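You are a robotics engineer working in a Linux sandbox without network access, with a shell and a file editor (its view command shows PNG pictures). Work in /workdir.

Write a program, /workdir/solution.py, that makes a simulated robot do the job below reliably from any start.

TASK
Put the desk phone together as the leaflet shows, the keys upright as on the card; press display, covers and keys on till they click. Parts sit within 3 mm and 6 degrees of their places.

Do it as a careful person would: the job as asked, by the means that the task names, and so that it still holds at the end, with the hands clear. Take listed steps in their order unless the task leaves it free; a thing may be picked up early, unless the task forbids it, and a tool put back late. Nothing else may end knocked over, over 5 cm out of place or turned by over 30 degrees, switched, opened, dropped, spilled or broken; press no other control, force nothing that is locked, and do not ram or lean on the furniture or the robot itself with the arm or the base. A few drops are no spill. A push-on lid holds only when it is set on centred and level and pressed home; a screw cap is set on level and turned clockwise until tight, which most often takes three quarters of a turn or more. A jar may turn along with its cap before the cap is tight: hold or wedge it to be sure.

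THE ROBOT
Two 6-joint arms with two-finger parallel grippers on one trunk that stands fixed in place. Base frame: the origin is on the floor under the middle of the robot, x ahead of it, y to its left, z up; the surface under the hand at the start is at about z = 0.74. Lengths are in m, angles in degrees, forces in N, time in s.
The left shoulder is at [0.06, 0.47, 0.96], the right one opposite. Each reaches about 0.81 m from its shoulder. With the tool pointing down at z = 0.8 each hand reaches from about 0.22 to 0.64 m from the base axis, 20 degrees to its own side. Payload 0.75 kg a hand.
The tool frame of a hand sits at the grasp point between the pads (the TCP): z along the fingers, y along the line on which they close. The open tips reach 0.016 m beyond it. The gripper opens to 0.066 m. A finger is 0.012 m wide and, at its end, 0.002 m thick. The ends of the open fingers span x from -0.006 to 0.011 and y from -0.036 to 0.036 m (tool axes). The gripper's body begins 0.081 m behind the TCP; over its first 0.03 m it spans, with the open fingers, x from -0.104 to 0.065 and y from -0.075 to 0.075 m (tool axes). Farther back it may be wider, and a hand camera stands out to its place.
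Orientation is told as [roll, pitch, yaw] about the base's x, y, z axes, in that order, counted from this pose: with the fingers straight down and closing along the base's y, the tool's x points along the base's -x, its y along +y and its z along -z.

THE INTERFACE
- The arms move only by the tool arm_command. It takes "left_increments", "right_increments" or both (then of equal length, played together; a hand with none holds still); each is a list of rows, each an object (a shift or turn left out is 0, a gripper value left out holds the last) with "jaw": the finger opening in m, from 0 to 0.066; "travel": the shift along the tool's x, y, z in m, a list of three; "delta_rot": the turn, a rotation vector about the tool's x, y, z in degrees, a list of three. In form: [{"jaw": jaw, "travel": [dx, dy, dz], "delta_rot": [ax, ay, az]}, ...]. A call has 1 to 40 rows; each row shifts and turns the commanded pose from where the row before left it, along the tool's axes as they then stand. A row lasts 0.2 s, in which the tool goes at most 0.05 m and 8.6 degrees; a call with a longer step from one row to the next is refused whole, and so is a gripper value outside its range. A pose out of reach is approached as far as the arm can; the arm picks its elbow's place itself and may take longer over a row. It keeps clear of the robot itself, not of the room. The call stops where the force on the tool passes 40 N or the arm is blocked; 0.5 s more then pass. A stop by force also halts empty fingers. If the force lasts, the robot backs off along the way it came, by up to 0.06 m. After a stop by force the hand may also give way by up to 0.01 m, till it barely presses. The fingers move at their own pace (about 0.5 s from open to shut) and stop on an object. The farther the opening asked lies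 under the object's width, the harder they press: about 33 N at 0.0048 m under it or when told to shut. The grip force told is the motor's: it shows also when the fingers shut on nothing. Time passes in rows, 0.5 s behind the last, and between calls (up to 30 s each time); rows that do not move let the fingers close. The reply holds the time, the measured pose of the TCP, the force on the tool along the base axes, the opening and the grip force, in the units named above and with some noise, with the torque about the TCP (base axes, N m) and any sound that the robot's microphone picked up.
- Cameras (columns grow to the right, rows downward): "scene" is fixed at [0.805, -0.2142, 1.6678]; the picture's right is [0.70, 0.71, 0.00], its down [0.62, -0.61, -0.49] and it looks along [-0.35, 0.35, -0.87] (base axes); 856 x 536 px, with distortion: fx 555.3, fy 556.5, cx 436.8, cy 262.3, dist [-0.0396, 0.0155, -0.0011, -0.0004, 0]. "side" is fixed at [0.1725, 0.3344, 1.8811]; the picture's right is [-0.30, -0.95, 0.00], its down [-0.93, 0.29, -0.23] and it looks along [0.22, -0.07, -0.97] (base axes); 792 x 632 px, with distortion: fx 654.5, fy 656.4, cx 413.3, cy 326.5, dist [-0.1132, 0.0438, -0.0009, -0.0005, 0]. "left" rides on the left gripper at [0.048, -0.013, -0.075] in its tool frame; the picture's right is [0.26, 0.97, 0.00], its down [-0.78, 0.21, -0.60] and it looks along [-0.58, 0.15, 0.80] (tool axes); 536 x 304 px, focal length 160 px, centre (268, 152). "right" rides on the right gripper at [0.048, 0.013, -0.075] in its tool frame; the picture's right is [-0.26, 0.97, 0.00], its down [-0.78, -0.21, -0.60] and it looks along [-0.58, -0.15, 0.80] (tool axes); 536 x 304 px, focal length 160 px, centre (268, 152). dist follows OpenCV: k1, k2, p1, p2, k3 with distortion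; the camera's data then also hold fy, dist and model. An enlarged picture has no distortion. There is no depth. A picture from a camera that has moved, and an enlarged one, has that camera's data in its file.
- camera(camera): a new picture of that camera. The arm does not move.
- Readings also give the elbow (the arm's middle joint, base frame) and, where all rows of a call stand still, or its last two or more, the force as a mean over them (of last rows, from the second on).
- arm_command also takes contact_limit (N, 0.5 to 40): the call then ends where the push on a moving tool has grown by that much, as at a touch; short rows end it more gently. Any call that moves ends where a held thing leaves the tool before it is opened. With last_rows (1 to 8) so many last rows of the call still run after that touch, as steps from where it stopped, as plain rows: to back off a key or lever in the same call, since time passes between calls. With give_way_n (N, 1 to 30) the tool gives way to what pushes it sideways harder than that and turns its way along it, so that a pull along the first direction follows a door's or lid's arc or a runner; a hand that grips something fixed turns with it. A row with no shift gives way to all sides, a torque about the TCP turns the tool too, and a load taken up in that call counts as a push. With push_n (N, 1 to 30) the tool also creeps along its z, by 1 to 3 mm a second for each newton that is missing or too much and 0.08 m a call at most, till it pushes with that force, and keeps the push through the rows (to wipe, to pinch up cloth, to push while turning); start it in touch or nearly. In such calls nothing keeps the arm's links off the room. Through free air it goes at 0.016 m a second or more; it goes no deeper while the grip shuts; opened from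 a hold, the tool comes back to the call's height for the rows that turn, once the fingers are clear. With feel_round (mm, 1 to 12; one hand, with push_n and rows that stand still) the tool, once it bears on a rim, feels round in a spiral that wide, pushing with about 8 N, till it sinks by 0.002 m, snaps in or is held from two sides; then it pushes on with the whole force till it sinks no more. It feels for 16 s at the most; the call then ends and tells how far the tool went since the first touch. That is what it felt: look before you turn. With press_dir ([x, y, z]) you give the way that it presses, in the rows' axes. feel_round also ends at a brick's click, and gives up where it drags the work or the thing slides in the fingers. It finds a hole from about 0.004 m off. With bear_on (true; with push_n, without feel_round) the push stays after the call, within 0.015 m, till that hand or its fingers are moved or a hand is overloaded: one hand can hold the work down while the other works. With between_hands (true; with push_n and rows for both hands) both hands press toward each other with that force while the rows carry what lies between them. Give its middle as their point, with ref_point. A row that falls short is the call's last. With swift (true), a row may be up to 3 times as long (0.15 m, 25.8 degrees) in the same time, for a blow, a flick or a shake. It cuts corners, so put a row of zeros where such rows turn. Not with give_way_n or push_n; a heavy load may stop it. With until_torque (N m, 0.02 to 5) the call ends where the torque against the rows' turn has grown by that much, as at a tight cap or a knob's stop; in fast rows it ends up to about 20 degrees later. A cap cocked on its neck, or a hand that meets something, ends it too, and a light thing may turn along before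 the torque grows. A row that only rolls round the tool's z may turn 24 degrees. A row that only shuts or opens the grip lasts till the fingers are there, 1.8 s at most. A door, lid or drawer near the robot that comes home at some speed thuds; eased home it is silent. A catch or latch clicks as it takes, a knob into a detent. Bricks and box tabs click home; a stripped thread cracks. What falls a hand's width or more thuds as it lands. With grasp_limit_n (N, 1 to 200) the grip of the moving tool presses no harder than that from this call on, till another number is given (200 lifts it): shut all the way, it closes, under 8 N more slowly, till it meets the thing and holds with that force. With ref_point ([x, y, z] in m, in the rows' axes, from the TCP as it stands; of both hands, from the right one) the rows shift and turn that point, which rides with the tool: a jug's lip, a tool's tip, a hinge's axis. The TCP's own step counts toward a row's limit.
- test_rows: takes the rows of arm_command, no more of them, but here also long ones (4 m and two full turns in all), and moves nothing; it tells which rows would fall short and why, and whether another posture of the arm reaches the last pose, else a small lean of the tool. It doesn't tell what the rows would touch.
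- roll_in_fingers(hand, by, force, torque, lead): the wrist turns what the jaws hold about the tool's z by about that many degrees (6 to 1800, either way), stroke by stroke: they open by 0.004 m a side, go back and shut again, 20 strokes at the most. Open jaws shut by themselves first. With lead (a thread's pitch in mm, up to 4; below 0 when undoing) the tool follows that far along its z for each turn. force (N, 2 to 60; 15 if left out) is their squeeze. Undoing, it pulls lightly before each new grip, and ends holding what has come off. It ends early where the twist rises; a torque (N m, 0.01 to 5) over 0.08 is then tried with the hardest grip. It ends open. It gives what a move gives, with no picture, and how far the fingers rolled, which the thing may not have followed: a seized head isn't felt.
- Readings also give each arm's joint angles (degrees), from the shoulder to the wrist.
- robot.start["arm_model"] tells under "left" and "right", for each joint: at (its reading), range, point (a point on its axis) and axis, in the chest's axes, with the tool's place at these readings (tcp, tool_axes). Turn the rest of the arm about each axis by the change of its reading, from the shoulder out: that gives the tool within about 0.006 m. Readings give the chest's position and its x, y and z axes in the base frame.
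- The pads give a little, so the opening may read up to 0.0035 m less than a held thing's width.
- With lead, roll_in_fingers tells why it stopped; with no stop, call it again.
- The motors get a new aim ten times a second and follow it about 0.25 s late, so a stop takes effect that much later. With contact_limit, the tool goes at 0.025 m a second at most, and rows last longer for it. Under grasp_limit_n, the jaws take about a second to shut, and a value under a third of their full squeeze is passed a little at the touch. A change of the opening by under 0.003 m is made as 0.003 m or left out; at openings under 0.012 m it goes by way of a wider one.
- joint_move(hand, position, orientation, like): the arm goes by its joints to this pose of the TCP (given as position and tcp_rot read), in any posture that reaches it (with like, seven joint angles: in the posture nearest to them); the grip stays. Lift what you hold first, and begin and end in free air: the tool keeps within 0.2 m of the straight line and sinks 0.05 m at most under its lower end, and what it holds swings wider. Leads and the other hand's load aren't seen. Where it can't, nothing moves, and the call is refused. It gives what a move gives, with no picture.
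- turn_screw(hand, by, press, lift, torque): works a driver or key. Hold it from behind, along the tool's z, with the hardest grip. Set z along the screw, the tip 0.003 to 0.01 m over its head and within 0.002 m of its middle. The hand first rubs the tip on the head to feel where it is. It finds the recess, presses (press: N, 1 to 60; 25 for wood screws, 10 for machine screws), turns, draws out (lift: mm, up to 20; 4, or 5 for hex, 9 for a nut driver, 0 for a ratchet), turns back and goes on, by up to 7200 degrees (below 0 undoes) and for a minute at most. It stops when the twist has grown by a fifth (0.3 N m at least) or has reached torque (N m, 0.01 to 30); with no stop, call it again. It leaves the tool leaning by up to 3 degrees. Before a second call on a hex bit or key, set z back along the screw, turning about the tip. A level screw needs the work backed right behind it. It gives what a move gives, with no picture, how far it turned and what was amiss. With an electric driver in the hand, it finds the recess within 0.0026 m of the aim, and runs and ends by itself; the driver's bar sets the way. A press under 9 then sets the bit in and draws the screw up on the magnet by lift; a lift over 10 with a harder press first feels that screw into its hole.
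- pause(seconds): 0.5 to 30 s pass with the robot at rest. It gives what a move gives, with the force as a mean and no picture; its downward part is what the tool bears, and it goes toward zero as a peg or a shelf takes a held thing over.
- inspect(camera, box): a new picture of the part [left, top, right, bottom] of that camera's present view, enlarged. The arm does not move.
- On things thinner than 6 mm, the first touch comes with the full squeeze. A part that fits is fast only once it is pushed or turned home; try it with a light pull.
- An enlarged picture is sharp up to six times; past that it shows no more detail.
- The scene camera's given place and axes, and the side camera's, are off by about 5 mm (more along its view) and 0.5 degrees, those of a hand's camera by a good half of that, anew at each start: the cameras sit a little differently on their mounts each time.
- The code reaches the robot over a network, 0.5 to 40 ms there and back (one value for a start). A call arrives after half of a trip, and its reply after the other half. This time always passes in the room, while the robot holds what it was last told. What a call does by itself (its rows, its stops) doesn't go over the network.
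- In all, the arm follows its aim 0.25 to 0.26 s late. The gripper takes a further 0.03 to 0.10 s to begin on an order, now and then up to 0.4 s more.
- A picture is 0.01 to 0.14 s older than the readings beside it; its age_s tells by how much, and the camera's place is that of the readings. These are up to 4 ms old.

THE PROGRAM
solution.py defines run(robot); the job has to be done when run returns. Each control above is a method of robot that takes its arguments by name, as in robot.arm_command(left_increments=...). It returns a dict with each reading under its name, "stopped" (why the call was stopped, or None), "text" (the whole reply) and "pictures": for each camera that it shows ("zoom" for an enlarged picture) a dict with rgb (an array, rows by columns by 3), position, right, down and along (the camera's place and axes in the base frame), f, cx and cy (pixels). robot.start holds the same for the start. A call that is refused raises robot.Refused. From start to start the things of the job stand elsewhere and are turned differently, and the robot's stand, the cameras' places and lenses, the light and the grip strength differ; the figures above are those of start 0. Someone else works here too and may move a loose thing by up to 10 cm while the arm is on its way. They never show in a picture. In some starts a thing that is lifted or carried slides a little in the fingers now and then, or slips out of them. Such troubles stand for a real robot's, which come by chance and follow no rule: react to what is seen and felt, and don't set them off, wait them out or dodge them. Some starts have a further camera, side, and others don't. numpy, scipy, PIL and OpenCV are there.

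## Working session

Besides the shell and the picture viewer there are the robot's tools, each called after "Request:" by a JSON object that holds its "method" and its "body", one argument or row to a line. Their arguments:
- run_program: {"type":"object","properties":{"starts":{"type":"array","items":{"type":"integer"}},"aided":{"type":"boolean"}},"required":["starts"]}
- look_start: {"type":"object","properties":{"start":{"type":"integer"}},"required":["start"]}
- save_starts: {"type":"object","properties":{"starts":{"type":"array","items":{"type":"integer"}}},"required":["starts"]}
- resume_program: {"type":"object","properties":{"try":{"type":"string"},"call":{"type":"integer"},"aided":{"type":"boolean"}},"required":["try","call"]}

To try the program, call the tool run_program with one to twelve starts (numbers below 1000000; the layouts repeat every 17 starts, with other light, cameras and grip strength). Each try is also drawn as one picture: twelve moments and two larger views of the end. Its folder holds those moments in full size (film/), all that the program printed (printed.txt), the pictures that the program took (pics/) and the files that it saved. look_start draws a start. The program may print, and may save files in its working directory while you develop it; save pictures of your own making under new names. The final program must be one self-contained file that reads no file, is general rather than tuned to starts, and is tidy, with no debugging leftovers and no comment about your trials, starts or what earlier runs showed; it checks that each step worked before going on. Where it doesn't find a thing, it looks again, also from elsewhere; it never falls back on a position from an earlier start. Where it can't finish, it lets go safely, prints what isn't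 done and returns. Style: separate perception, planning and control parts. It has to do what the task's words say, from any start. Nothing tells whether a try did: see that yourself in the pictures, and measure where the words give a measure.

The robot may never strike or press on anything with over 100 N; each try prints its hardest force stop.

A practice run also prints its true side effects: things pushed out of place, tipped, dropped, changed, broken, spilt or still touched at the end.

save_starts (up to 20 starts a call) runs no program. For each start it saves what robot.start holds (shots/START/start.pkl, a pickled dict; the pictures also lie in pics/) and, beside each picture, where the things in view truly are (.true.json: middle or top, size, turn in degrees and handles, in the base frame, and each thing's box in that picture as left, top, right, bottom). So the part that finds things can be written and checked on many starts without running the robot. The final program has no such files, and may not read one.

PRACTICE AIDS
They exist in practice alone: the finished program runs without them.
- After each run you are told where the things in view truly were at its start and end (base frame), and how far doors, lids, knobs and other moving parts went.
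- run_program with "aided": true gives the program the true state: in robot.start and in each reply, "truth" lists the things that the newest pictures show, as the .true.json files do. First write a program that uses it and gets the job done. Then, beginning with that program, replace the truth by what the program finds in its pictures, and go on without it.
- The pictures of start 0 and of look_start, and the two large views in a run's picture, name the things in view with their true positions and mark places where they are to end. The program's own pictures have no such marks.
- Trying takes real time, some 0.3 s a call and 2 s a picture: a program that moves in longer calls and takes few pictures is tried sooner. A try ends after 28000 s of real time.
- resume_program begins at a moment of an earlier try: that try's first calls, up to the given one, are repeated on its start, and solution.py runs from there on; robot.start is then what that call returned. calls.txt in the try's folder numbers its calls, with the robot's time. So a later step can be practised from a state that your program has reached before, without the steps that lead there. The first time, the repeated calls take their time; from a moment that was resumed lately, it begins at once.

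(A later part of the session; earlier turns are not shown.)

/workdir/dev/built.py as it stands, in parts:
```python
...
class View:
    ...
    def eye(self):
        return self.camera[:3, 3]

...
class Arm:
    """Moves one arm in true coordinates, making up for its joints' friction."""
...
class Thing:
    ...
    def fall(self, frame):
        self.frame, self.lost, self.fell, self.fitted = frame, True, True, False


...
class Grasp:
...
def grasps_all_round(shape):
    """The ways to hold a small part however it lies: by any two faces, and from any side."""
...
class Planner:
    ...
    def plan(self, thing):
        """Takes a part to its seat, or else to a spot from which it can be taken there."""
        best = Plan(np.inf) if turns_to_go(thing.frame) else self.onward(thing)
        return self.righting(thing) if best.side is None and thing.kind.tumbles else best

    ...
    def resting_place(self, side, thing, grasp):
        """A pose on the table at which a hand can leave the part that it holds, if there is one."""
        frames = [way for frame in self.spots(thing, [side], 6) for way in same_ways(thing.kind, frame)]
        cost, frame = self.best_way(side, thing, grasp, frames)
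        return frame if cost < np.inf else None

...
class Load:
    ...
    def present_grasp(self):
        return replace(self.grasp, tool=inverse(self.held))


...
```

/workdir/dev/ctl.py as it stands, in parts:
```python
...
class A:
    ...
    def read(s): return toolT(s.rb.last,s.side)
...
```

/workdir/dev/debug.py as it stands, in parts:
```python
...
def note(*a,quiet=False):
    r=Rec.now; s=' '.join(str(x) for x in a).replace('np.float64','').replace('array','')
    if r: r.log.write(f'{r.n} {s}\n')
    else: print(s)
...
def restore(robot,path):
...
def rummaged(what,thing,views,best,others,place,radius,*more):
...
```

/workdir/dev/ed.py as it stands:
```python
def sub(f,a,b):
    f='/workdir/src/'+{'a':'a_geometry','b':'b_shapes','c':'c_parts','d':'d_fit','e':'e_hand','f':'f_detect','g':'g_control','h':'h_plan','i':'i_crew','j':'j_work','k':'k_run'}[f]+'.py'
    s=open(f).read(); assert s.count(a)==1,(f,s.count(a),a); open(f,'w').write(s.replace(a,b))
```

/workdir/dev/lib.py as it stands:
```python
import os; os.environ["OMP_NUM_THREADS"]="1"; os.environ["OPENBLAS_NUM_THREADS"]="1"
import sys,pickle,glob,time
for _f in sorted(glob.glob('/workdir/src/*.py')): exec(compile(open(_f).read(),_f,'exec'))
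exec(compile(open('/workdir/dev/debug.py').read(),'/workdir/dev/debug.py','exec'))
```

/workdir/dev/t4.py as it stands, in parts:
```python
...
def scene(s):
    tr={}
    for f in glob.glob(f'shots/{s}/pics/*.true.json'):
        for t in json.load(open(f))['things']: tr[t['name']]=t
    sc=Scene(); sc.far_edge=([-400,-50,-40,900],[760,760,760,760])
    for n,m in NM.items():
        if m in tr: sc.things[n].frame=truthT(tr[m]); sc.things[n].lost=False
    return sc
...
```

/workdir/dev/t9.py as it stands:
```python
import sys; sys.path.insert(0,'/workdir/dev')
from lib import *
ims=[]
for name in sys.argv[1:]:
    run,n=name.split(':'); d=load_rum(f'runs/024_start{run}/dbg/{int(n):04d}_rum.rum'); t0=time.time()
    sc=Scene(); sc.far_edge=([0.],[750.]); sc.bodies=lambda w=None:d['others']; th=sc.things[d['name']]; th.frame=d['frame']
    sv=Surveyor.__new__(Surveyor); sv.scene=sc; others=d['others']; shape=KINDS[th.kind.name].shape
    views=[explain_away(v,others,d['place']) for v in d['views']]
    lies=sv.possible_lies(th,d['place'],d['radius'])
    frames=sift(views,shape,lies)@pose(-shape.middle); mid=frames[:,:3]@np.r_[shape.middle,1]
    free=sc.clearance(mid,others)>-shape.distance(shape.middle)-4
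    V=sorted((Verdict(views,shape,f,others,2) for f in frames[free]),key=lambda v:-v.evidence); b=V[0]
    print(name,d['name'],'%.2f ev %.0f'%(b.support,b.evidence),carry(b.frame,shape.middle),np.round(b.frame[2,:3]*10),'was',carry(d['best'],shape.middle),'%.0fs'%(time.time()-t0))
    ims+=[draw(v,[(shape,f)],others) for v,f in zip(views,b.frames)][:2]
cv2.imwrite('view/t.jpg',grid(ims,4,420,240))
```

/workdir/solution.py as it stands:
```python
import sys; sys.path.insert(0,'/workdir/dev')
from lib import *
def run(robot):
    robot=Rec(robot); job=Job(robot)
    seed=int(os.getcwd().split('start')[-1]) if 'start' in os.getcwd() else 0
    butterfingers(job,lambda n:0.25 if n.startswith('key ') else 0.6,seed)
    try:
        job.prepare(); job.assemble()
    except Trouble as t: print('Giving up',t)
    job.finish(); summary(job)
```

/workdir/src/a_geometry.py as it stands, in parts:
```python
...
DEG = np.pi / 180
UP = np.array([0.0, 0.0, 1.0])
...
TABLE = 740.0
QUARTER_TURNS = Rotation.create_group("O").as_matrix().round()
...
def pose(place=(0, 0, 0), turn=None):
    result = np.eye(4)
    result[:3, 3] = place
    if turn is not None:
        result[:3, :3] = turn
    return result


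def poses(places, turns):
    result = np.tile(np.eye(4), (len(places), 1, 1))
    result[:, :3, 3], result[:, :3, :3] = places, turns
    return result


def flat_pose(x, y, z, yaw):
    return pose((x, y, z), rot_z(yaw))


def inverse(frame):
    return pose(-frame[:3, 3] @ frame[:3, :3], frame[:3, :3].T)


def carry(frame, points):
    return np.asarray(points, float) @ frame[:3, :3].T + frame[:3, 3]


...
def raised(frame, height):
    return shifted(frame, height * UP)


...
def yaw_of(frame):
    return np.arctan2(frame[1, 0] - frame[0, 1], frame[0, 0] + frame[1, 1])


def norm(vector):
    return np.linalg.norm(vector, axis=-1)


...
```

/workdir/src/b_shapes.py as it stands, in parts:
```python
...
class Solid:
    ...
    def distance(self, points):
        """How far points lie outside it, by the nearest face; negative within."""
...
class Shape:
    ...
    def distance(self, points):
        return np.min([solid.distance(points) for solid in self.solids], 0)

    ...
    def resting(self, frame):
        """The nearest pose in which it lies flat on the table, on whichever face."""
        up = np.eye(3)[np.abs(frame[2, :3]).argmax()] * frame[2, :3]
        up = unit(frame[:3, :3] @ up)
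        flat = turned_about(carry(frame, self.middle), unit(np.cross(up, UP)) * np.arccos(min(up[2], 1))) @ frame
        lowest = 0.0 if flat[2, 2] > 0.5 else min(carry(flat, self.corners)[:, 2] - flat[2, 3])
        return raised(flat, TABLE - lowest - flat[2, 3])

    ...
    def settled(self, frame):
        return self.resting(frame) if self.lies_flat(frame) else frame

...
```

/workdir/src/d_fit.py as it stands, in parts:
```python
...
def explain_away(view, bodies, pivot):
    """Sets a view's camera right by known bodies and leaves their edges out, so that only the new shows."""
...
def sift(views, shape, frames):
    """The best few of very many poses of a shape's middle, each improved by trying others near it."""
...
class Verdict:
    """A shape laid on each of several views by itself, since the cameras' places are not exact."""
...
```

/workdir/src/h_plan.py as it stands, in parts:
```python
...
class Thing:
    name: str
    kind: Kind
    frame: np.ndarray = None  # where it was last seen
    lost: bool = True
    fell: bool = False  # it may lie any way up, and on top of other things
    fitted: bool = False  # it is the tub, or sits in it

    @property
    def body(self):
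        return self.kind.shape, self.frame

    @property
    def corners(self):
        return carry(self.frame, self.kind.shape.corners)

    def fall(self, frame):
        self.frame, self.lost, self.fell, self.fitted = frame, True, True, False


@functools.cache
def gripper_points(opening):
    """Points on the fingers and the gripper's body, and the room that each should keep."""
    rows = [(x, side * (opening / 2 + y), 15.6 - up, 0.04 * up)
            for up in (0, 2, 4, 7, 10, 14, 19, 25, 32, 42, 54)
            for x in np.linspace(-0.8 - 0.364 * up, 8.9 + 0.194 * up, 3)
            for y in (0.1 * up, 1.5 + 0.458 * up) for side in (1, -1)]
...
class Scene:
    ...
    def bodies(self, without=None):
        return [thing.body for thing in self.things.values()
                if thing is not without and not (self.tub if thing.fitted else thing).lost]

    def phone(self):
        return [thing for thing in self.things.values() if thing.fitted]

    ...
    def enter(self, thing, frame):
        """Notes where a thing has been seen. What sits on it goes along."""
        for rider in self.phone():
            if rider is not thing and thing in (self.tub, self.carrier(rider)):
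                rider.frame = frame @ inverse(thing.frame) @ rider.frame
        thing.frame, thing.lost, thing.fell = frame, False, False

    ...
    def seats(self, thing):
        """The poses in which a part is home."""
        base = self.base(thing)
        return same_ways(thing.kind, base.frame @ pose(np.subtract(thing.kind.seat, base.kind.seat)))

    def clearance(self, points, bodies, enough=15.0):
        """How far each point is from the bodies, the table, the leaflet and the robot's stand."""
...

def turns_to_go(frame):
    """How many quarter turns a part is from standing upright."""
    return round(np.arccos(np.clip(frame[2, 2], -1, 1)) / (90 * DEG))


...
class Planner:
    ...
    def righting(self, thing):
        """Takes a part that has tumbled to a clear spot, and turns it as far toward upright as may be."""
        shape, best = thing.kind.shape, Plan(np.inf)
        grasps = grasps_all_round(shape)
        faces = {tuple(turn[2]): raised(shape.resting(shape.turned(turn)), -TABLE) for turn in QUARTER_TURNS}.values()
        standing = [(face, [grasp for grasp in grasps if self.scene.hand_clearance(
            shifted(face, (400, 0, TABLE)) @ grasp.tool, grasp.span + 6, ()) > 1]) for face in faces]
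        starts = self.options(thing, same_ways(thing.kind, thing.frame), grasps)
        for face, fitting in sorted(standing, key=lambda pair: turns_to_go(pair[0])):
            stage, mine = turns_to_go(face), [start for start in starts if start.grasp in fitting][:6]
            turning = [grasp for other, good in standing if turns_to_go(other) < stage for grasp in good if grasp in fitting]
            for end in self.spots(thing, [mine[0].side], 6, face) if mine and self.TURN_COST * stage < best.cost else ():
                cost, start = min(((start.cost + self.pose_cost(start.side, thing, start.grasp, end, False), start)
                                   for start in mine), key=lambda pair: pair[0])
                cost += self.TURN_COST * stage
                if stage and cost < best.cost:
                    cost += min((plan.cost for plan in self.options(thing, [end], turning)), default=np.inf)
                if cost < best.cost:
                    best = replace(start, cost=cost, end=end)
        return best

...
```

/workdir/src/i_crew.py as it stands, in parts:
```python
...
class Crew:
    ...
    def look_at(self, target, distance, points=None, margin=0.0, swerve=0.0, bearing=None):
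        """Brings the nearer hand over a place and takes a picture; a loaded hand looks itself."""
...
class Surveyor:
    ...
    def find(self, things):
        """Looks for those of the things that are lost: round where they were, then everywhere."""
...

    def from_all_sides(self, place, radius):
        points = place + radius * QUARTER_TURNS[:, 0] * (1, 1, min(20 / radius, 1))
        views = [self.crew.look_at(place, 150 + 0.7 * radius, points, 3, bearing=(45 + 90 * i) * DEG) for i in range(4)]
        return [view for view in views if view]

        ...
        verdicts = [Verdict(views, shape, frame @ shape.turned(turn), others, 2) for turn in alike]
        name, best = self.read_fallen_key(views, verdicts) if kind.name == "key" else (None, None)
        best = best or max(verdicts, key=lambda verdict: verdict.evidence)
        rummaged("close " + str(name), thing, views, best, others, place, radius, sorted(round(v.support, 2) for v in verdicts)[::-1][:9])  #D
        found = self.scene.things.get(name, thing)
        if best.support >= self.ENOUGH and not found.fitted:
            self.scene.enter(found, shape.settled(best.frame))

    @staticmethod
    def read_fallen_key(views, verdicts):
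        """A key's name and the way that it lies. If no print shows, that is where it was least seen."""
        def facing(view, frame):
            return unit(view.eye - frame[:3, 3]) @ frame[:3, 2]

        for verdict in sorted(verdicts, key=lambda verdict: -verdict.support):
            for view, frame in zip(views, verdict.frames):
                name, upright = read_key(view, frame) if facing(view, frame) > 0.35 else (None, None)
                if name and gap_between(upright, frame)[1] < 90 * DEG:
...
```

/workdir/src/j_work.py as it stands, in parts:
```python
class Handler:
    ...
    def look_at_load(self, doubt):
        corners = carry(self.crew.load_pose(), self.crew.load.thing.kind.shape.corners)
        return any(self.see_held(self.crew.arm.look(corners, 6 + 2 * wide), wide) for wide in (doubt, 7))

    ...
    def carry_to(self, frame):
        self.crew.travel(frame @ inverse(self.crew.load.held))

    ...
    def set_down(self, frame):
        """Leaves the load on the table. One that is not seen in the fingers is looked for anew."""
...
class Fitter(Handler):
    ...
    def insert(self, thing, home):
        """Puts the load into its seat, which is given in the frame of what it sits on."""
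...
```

View /workdir/view/t.jpg

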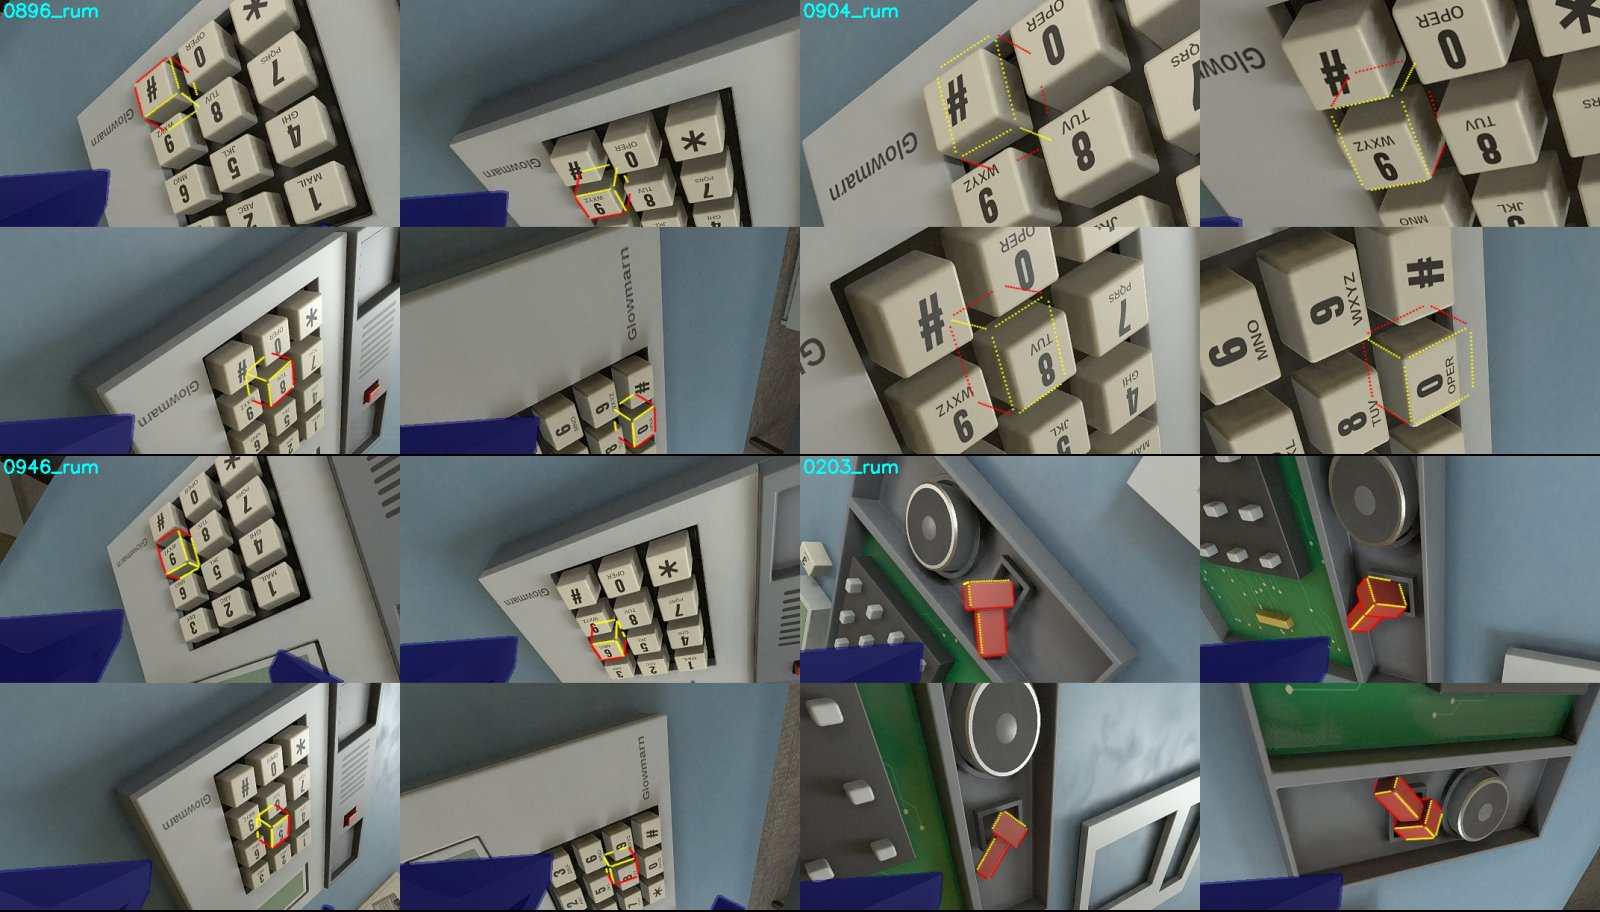

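```bash
cd /workdir/dev; python3 - <<'E'
from ed import sub
s=open('../src/i_crew.py').read()
a=s.index('    def from_all_sides('); b=s.index('    @staticmethod\n    def read_fallen_key')
s=s[:a]+'''    def from_all_sides(self, thing, place, radius):
        """Views of a circle in which all that is known, but for one thing, is left out."""
        points = place + radius * QUARTER_TURNS[:, 0] * (1, 1, min(20 / radius, 1))
        views = [self.crew.look_at(place, 150 + 0.7 * radius, points, 3, bearing=(45 + 90 * i) * DEG) for i in range(4)]
        return [explain_away(view, self.scene.bodies(thing), place) for view in views if view]

    def possible_lies(self, thing, place, radius, count=200000):
        """Very many poses of its middle in which a fallen part could lie within a circle."""
        shape, random = thing.kind.shape, np.random.default_rng(0)

        def turned(yaw, tilt, faces):
            yaws = yaw_of(thing.frame) + random.normal(0, yaw * DEG, (count, 1))
            tilts = random.normal(0, tilt * DEG, (count, 3)) * (1, 1, 0)
            turns = (Rotation.from_rotvec(yaws * UP) * Rotation.from_rotvec(tilts)).as_matrix()
            return turns @ random.choice(faces, count)

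        faces, steep = thing.kind.faces, min(30, 1500 / thing.kind.size)
        turns = np.vstack([turned(10, 8, faces[:1]), turned(360, 0, faces), turned(360, steep, faces)])
        middles = random.uniform((*place[:2] - radius, TABLE), (*place[:2] + radius, TABLE + 62), (len(turns), 3))
        depth = np.abs(turns[:, 2]) @ (shape.high - shape.middle)
        room = self.scene.clearance(middles, self.scene.bodies(thing), 60)
        possible = ((middles[:, 2] - depth > TABLE - 4) & (room > -max(shape.distance(shape.middle), 0) - 1.5)
                    & (room < depth + 0.2 * thing.kind.size))
        return poses(middles[possible], turns[possible])

    def rummage(self, thing, place, radius):
        """Searches a circle for a fallen part, and takes a closer look at the likeliest find."""
        kind, others = thing.kind, self.scene.bodies(thing)
        shape, lies = KINDS[kind.name].shape, self.possible_lies(thing, place, radius)
        views = self.from_all_sides(thing, place, radius + kind.size) if len(lies) else []
        if len(views) < 2:
            return
        frames = [*sift(views, shape, lies) @ pose(-shape.middle), self.scene.seats(thing)[0]]
        best = max((Verdict(views, shape, frame, others, 2) for frame in frames), key=lambda verdict: verdict.evidence)
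        rummaged("wide", thing, views, best, others, place, radius, len(lies))  #D
        promising = best.support > self.ENOUGH - 0.12
        views = self.from_all_sides(thing, carry(best.frame, shape.middle), kind.size + 10) if promising else []
        if len(views) < 2:
            return
        frame, half = Verdict(views, shape, best.frame, others, 3, locate).frame, shape.high - shape.middle
        alike = [frame @ shape.turned(turn) for turn in QUARTER_TURNS if (np.abs(turn) @ half < 1.3 * half).all()]
        verdicts = [Verdict(views, shape, way, others, 2) for way in alike if kind.tumbles or not turns_to_go(way)]
        name, best = self.read_fallen_key(views, verdicts) if kind.name == "key" else (None, None)
        best = best or max(verdicts, key=lambda verdict: verdict.evidence)
        rummaged("close " + str(name), thing, views, best, others, place, radius, sorted(round(v.support, 2) for v in verdicts)[::-1][:9])  #D
        found = self.scene.things.get(name, thing)
        if best.support >= self.ENOUGH and best.evidence > 35 and not found.fitted:
            self.scene.enter(found, shape.settled(best.frame))

'''+s[b:]
open('../src/i_crew.py','w').write(s)
sub('c','''    @property
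    def tumbles(self):
        """When it falls, it may come to lie on any face."""
        return self.size < 55

    @property
    def broad(self):
        """In the fingers it hides most of the phone."""
        return self.shape.high[0] > 60
''','''    @property
    def broad(self):
        """In the fingers it hides most of the phone."""
        return self.shape.high[0] > 60

    @property
    def tumbles(self):
        """When it falls, it may come to lie on another face."""
        return not self.broad

    @property
    def faces(self):
        """Turns that lay it on each face on which it may stay, the upright one first."""
        extent = self.shape.high - self.shape.low
        turns = {tuple(turn[2]): turn for turn in (*QUARTER_TURNS, np.eye(3))}.values()
        stable = [turn for turn in turns if np.abs(turn[2]) @ extent < 2.5 * (np.abs(turn[:2]) @ extent).min()]
        return sorted(stable, key=turns_to_go)[:None if self.tumbles else 1]
''')
s=open('../src/h_plan.py').read()
a=s.index('def turns_to_go'); b=s.index('@functools.cache\ndef seat_grasps')
f=s[a:b]; s=s[:a]+s[b:]
open('../src/h_plan.py','w').write(s)
open('../src/a_geometry.py','a').write('\n\n'+f.rstrip()+'\n')
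sub('h','''        faces = {tuple(turn[2]): raised(shape.resting(shape.turned(turn)), -TABLE) for turn in QUARTER_TURNS}.values()
''','''        faces = [raised(shape.resting(shape.turned(turn)), -TABLE) for turn in thing.kind.faces]
''')
sub('h','''        for face, fitting in sorted(standing, key=lambda pair: turns_to_go(pair[0])):''','''        for face, fitting in standing:''')
E
tail -22 ../src/a_geometry.py; head -5 ../src/b_shapes.py
sed -i 's/frames=sift.*/frames=sift(views,shape,lies)@pose(-shape.middle); free=slice(None)/; /^    free=/d' t9.py; cd ..; python3 dev/t9.py 35:896 35:946 36:960 36:1477 36:1945 36:2242 37:857 37:455
```

```text
        def corner(near, far):
            return np.arccos(np.clip((near**2 + span**2 - far**2) / (2 * near * span), -1, 1))

        waist = np.arctan2(y, x)
        upper = slope - corner(self.UPPER, self.FORE)
        fore = slope + corner(self.FORE, self.UPPER)
        rows = np.moveaxis(tool[..., :3, :3], (-2, -1), (0, 1))
        out = np.cos(waist) * rows[0] + np.sin(waist) * rows[1]
        side = np.cos(waist) * rows[1] - np.sin(waist) * rows[0]
        across = np.cos(fore) * out - np.sin(fore) * rows[2]
        ahead = np.sin(fore) * out + np.cos(fore) * rows[2]
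        return np.stack([waist, upper, fore - upper, np.arctan2(side[2], across[2]),
                         np.arccos(np.clip(ahead[2], -1, 1)), np.arctan2(ahead[1], -ahead[0])], -1)

    def room(self, q):
        return np.minimum(q - self.LOWEST, self.HIGHEST - q).min(-1)


def turns_to_go(frame):
    """How many quarter turns a part is from standing upright."""
    return round(np.arccos(np.clip(frame[2, 2], -1, 1)) / (90 * DEG))


# ======================================================================================
# Part models: solids for what hides what, edges for what a picture shows
# ======================================================================================
35:896 key # 0.80 ev 99 [377.7 216.3 773.3] [-0.  0. 10.] was [389.  227.4 785. ] 22s
35:946 key # 0.78 ev 76 [377.7 216.5 773.6] [-0. -0. 10.] was [408.2 225.9 787. ] 22s
36:960 key 5 0.82 ev 122 [482.1 148.9 773.8] [ 0. -0. 10.] was [482.5 149.6 779.8] 20s
36:1477 key 7 0.83 ev 131 [458.9 174.1 773.7] [ 0. -0. 10.] was [482.2 149.9 775.4] 20s
36:1945 key 9 0.80 ev 94 [461.3 124.3 777.6] [ 3. -5.  8.] was [477.  132.8 787.2] 21s
36:2242 key 9 0.31 ev -3 [576.  241.9 750.2] [ 5. -8. -2.] was [575.7 266.6 753.4] 16s
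37:857 key 6 0.82 ev 126 [451.  157.3 774. ] [-0.  0. 10.] was [459.5 190.2 784.2] 26s
37:455 key 1 0.75 ev 88 [496.1 208.8 780.2] [ 0. 10. -0.] was [496.4 208.7 778.1] 22s
```

View /workdir/view/t.jpg

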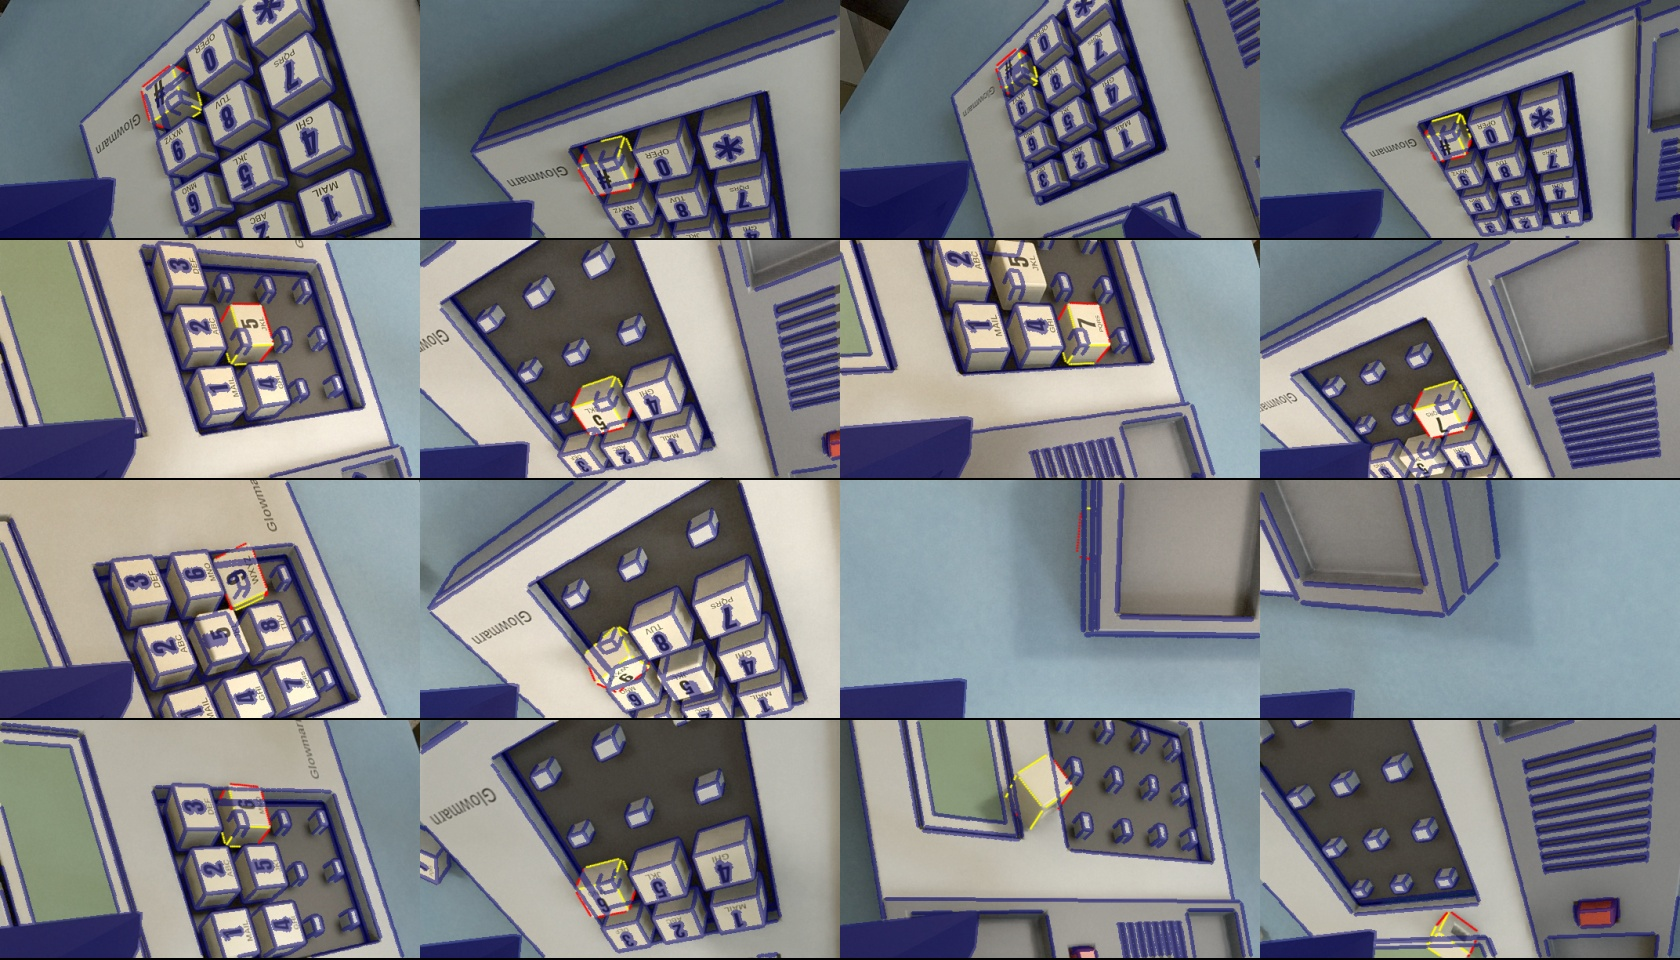

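```bash
cd /workdir/dev; python3 - <<'E'
from ed import sub
sub('c','< 2.5 * (np.abs(turn[:2])','< 5 * (np.abs(turn[:2])')
sub('i','''        def turned(yaw, tilt, faces):
            yaws = yaw_of(thing.frame) + random.normal(0, yaw * DEG, (count, 1))
            tilts = random.normal(0, tilt * DEG, (count, 3)) * (1, 1, 0)
            turns = (Rotation.from_rotvec(yaws * UP) * Rotation.from_rotvec(tilts)).as_matrix()
            return turns @ random.choice(faces, count)

        faces, steep = thing.kind.faces, min(30, 1500 / thing.kind.size)
        turns = np.vstack([turned(10, 8, faces[:1]), turned(360, 0, faces), turned(360, steep, faces)])
''','''        def turned(ways, yaw, tilt):
            yaws, tilts = (random.normal(0, np.multiply(sigma, DEG), (count, 3)) for sigma in ((0, 0, yaw), (tilt, tilt, 0)))
            return (Rotation.from_rotvec(yaws) * Rotation.from_rotvec(tilts)).as_matrix() @ random.choice(ways, count)

        faces, steep = thing.kind.faces, min(30, 1200 / thing.kind.size)
        turns = np.vstack([turned([thing.frame[:3, :3]], 10, 8), turned(faces, 360, 0), turned(faces, 360, steep)])
''')
sub('h','''        if width < Arm.OPEN - 10 and (shape.distance(carry(tool, points)) - margins).min() > 0.5:
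            grasps.append(Grasp(tool, width, width, 2 - overlap))''','''        if width < Arm.OPEN - 6 and (shape.distance(carry(tool, points)) - margins).min() > 0.5:
            grasps.append(Grasp(tool, width, width, 2 - overlap + norm(middle - shape.middle) / 8))''')
sub('h','''        tool = pose((solid.low + solid.high) / 2 + turn @''','''        middle = (solid.low + solid.high) / 2
        tool = pose(middle + turn @''')
sub('h','"""The ways to hold a small part however it lies','"""The ways to hold a part however it lies')
sub('j','''    def set_down(self, frame):
        """Leaves the load on the table. One that is not seen in the fingers is looked for anew."""
        arm, load = self.crew.arm, self.crew.load
        self.carry_to(raised(frame, 20))
        seen = not load.grasp.askew and self.look_at_load(3)
''','''    def set_down(self, frame, blind=False):
        """Leaves the load on the table. One that is not seen in the fingers is looked for anew."""
        arm, load = self.crew.arm, self.crew.load
        self.carry_to(raised(frame, 20))
        seen = not blind and not load.grasp.askew and self.look_at_load(3)
''')
sub('j','''        """Frees the hand by leaving its load on a clear spot."""
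        load = self.crew.load
        frame = self.planner.resting_place(self.crew.working, load.thing, load.present_grasp())
        self.set_down(load.thing.frame if frame is None else frame)
''','''        """Frees the hand by leaving its load on a clear spot; if that has twisted, as if it had not."""
        load = self.crew.load
        frame = self.planner.resting_place(self.crew.working, load.thing, load.present_grasp())
        twisted = frame is None
        if twisted:
            load.held = inverse(load.grasp.tool)
            frame = self.planner.resting_place(self.crew.working, load.thing, load.grasp)
        self.set_down(load.thing.frame if frame is None else frame, twisted)
''')
sub('k','''            if plan.side is None:
                raise''','''            if plan.side is None:
                thing.fall(thing.frame)
                raise''')
sub('k','''            except Trouble as trouble:
                note("TROUBLE", trouble)  #D
''','''            except self.MISHAPS as trouble:
                note("TROUBLE", trouble, "" if isinstance(trouble, Trouble) else "BUG " + __import__("traceback").format_exc())  #D
''')
sub('k','''    TRIES = 8  # for each part
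''','''    TRIES = 8  # for each part
    MISHAPS = (Trouble, ValueError, ArithmeticError)  # a useless picture can also upset the arithmetic
''')
sub('k','''    except Trouble as trouble:
        print("Giving up:"''','''    except Job.MISHAPS as trouble:
        print("Giving up:"''')
sub('k','contextlib.suppress(Trouble)','contextlib.suppress(*self.MISHAPS)')
E
cat > t10.py <<'E'
import sys; sys.path.insert(0,'/workdir/dev')
from lib import *
job=restore(None,'runs/024_start38/ck/key_p.ck'); sc=job.scene; pl=job.planner
for name in ('handset','display','cradle cover'):
    th=sc.things[name]; th.fitted=False; sh=th.kind.shape; print(name,[tuple(f[2]) for f in th.kind.faces],len(grasps_all_round(sh)))
    for face in th.kind.faces[1:]:
        if face[2].sum()<0 and face[2,2]==0: continue
        th.frame=flat_pose(430,40,TABLE,0.7)@raised(sh.resting(sh.turned(face)),-TABLE); th.lost=False; out=[]
        for k in range(5):
            t0=time.time(); p=pl.plan(th)
            if p.side is None: out.append('none'); break
            out.append('%s w%g c%.0f up%s %.0fs'%(p.side,p.grasp.width,p.cost,p.end[2,:3].round(),time.time()-t0)); th.frame=p.end
            if not turns_to_go(p.end): break
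        print('  ',face[2],out)
    th.lost=True; th.frame=flat_pose(600,-300,TABLE,0)
E
cd ..; python3 dev/t10.py
```

```text
handset [(np.float64(0.0), np.float64(0.0), np.float64(1.0)), (np.float64(1.0), np.float64(0.0), np.float64(0.0)), (np.float64(-1.0), np.float64(0.0), np.float64(0.0)), (np.float64(-0.0), np.float64(0.0), np.float64(-1.0))] 549
   [1. 0. 0.] ['right w35 c82 up[ 0.  0. -1.] 8s', 'left w36 c75 up[ 0.  0. -1.] 9s', 'left w36 c74 up[ 0.  0. -1.] 7s', 'left w36 c74 up[ 0.  0. -1.] 7s', 'left w36 c74 up[ 0.  0. -1.] 6s']
   [-0.  0. -1.] ['right w36 c77 up[ 0.  0. -1.] 5s', 'right w36 c75 up[ 0.  0. -1.] 7s', 'right w36 c74 up[ 0.  0. -1.] 9s', 'right w36 c74 up[ 0.  0. -1.] 8s', 'right w36 c74 up[ 0.  0. -1.] 6s']
display [(np.float64(0.0), np.float64(0.0), np.float64(1.0)), (np.float64(0.0), np.float64(1.0), np.float64(0.0)), (np.float64(1.0), np.float64(0.0), np.float64(0.0)), (np.float64(-1.0), np.float64(0.0), np.float64(0.0)), (np.float64(0.0), np.float64(-1.0), np.float64(0.0)), (np.float64(-0.0), np.float64(0.0), np.float64(-1.0))] 320
   [0. 1. 0.] ['right w20 c36 up[1. 0. 0.] 4s', 'right w36 c4 up[0. 0. 1.] 1s']
   [1. 0. 0.] ['left w36 c7 up[0. 0. 1.] 1s']
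   [-0.  0. -1.] ['left w36 c66 up[ 0.  0. -1.] 3s', 'left w36 c36 up[1. 0. 0.] 2s', 'left w36 c4 up[0. 0. 1.] 1s']
cradle cover [(np.float64(0.0), np.float64(0.0), np.float64(1.0)), (np.float64(1.0), np.float64(0.0), np.float64(0.0)), (np.float64(-1.0), np.float64(0.0), np.float64(0.0)), (np.float64(-0.0), np.float64(0.0), np.float64(-1.0))] 268
   [1. 0. 0.] ['none']
   [-0.  0. -1.] ['none']
```

```bash
cd /workdir/dev; python3 - <<'E'
from ed import sub
sub('c','''        """When it falls, it may come to lie on another face."""
        return not self.broad
''','''        """When it falls, it may come to lie on any face."""
        return self.size < 55
''')
sub('c','''        """Turns that lay it on each face on which it may stay, the upright one first."""
        extent = self.shape.high - self.shape.low
        turns = {tuple(turn[2]): turn for turn in (*QUARTER_TURNS, np.eye(3))}.values()
        stable = [turn for turn in turns if np.abs(turn[2]) @ extent < 5 * (np.abs(turn[:2]) @ extent).min()]
        return sorted(stable, key=turns_to_go)[:None if self.tumbles else 1]
''','''        """Turns that lay it on each of the faces on which it may lie, the upright one first."""
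        turns = {tuple(turn[2]): turn for turn in QUARTER_TURNS}.values()
        return sorted(turns, key=turns_to_go)[:None if self.tumbles else 1]
''')
sub('h','''        if width < Arm.OPEN - 6 and (shape.distance(carry(tool, points)) - margins).min() > 0.5:
            grasps.append(Grasp(tool, width, width, 2 - overlap + norm(middle - shape.middle) / 8))''','''        if width < Arm.OPEN - 10 and (shape.distance(carry(tool, points)) - margins).min() > 0.5:
            grasps.append(Grasp(tool, width, width, 2 - overlap))''')
sub('h','''        middle = (solid.low + solid.high) / 2
        tool = pose(middle + turn @''','''        tool = pose((solid.low + solid.high) / 2 + turn @''')
sub('h','"""The ways to hold a part however it lies','"""The ways to hold a small part however it lies')
E
cd ..; cp dev/sol_dev.py solution.py; python3 dev/build.py; cp -r src dev/src_bak4
```

```text
undefined set()
unused defs []
unused in edges_from {'eye'}
unused in hides {'eye'}
lines 2477 longest 131
```

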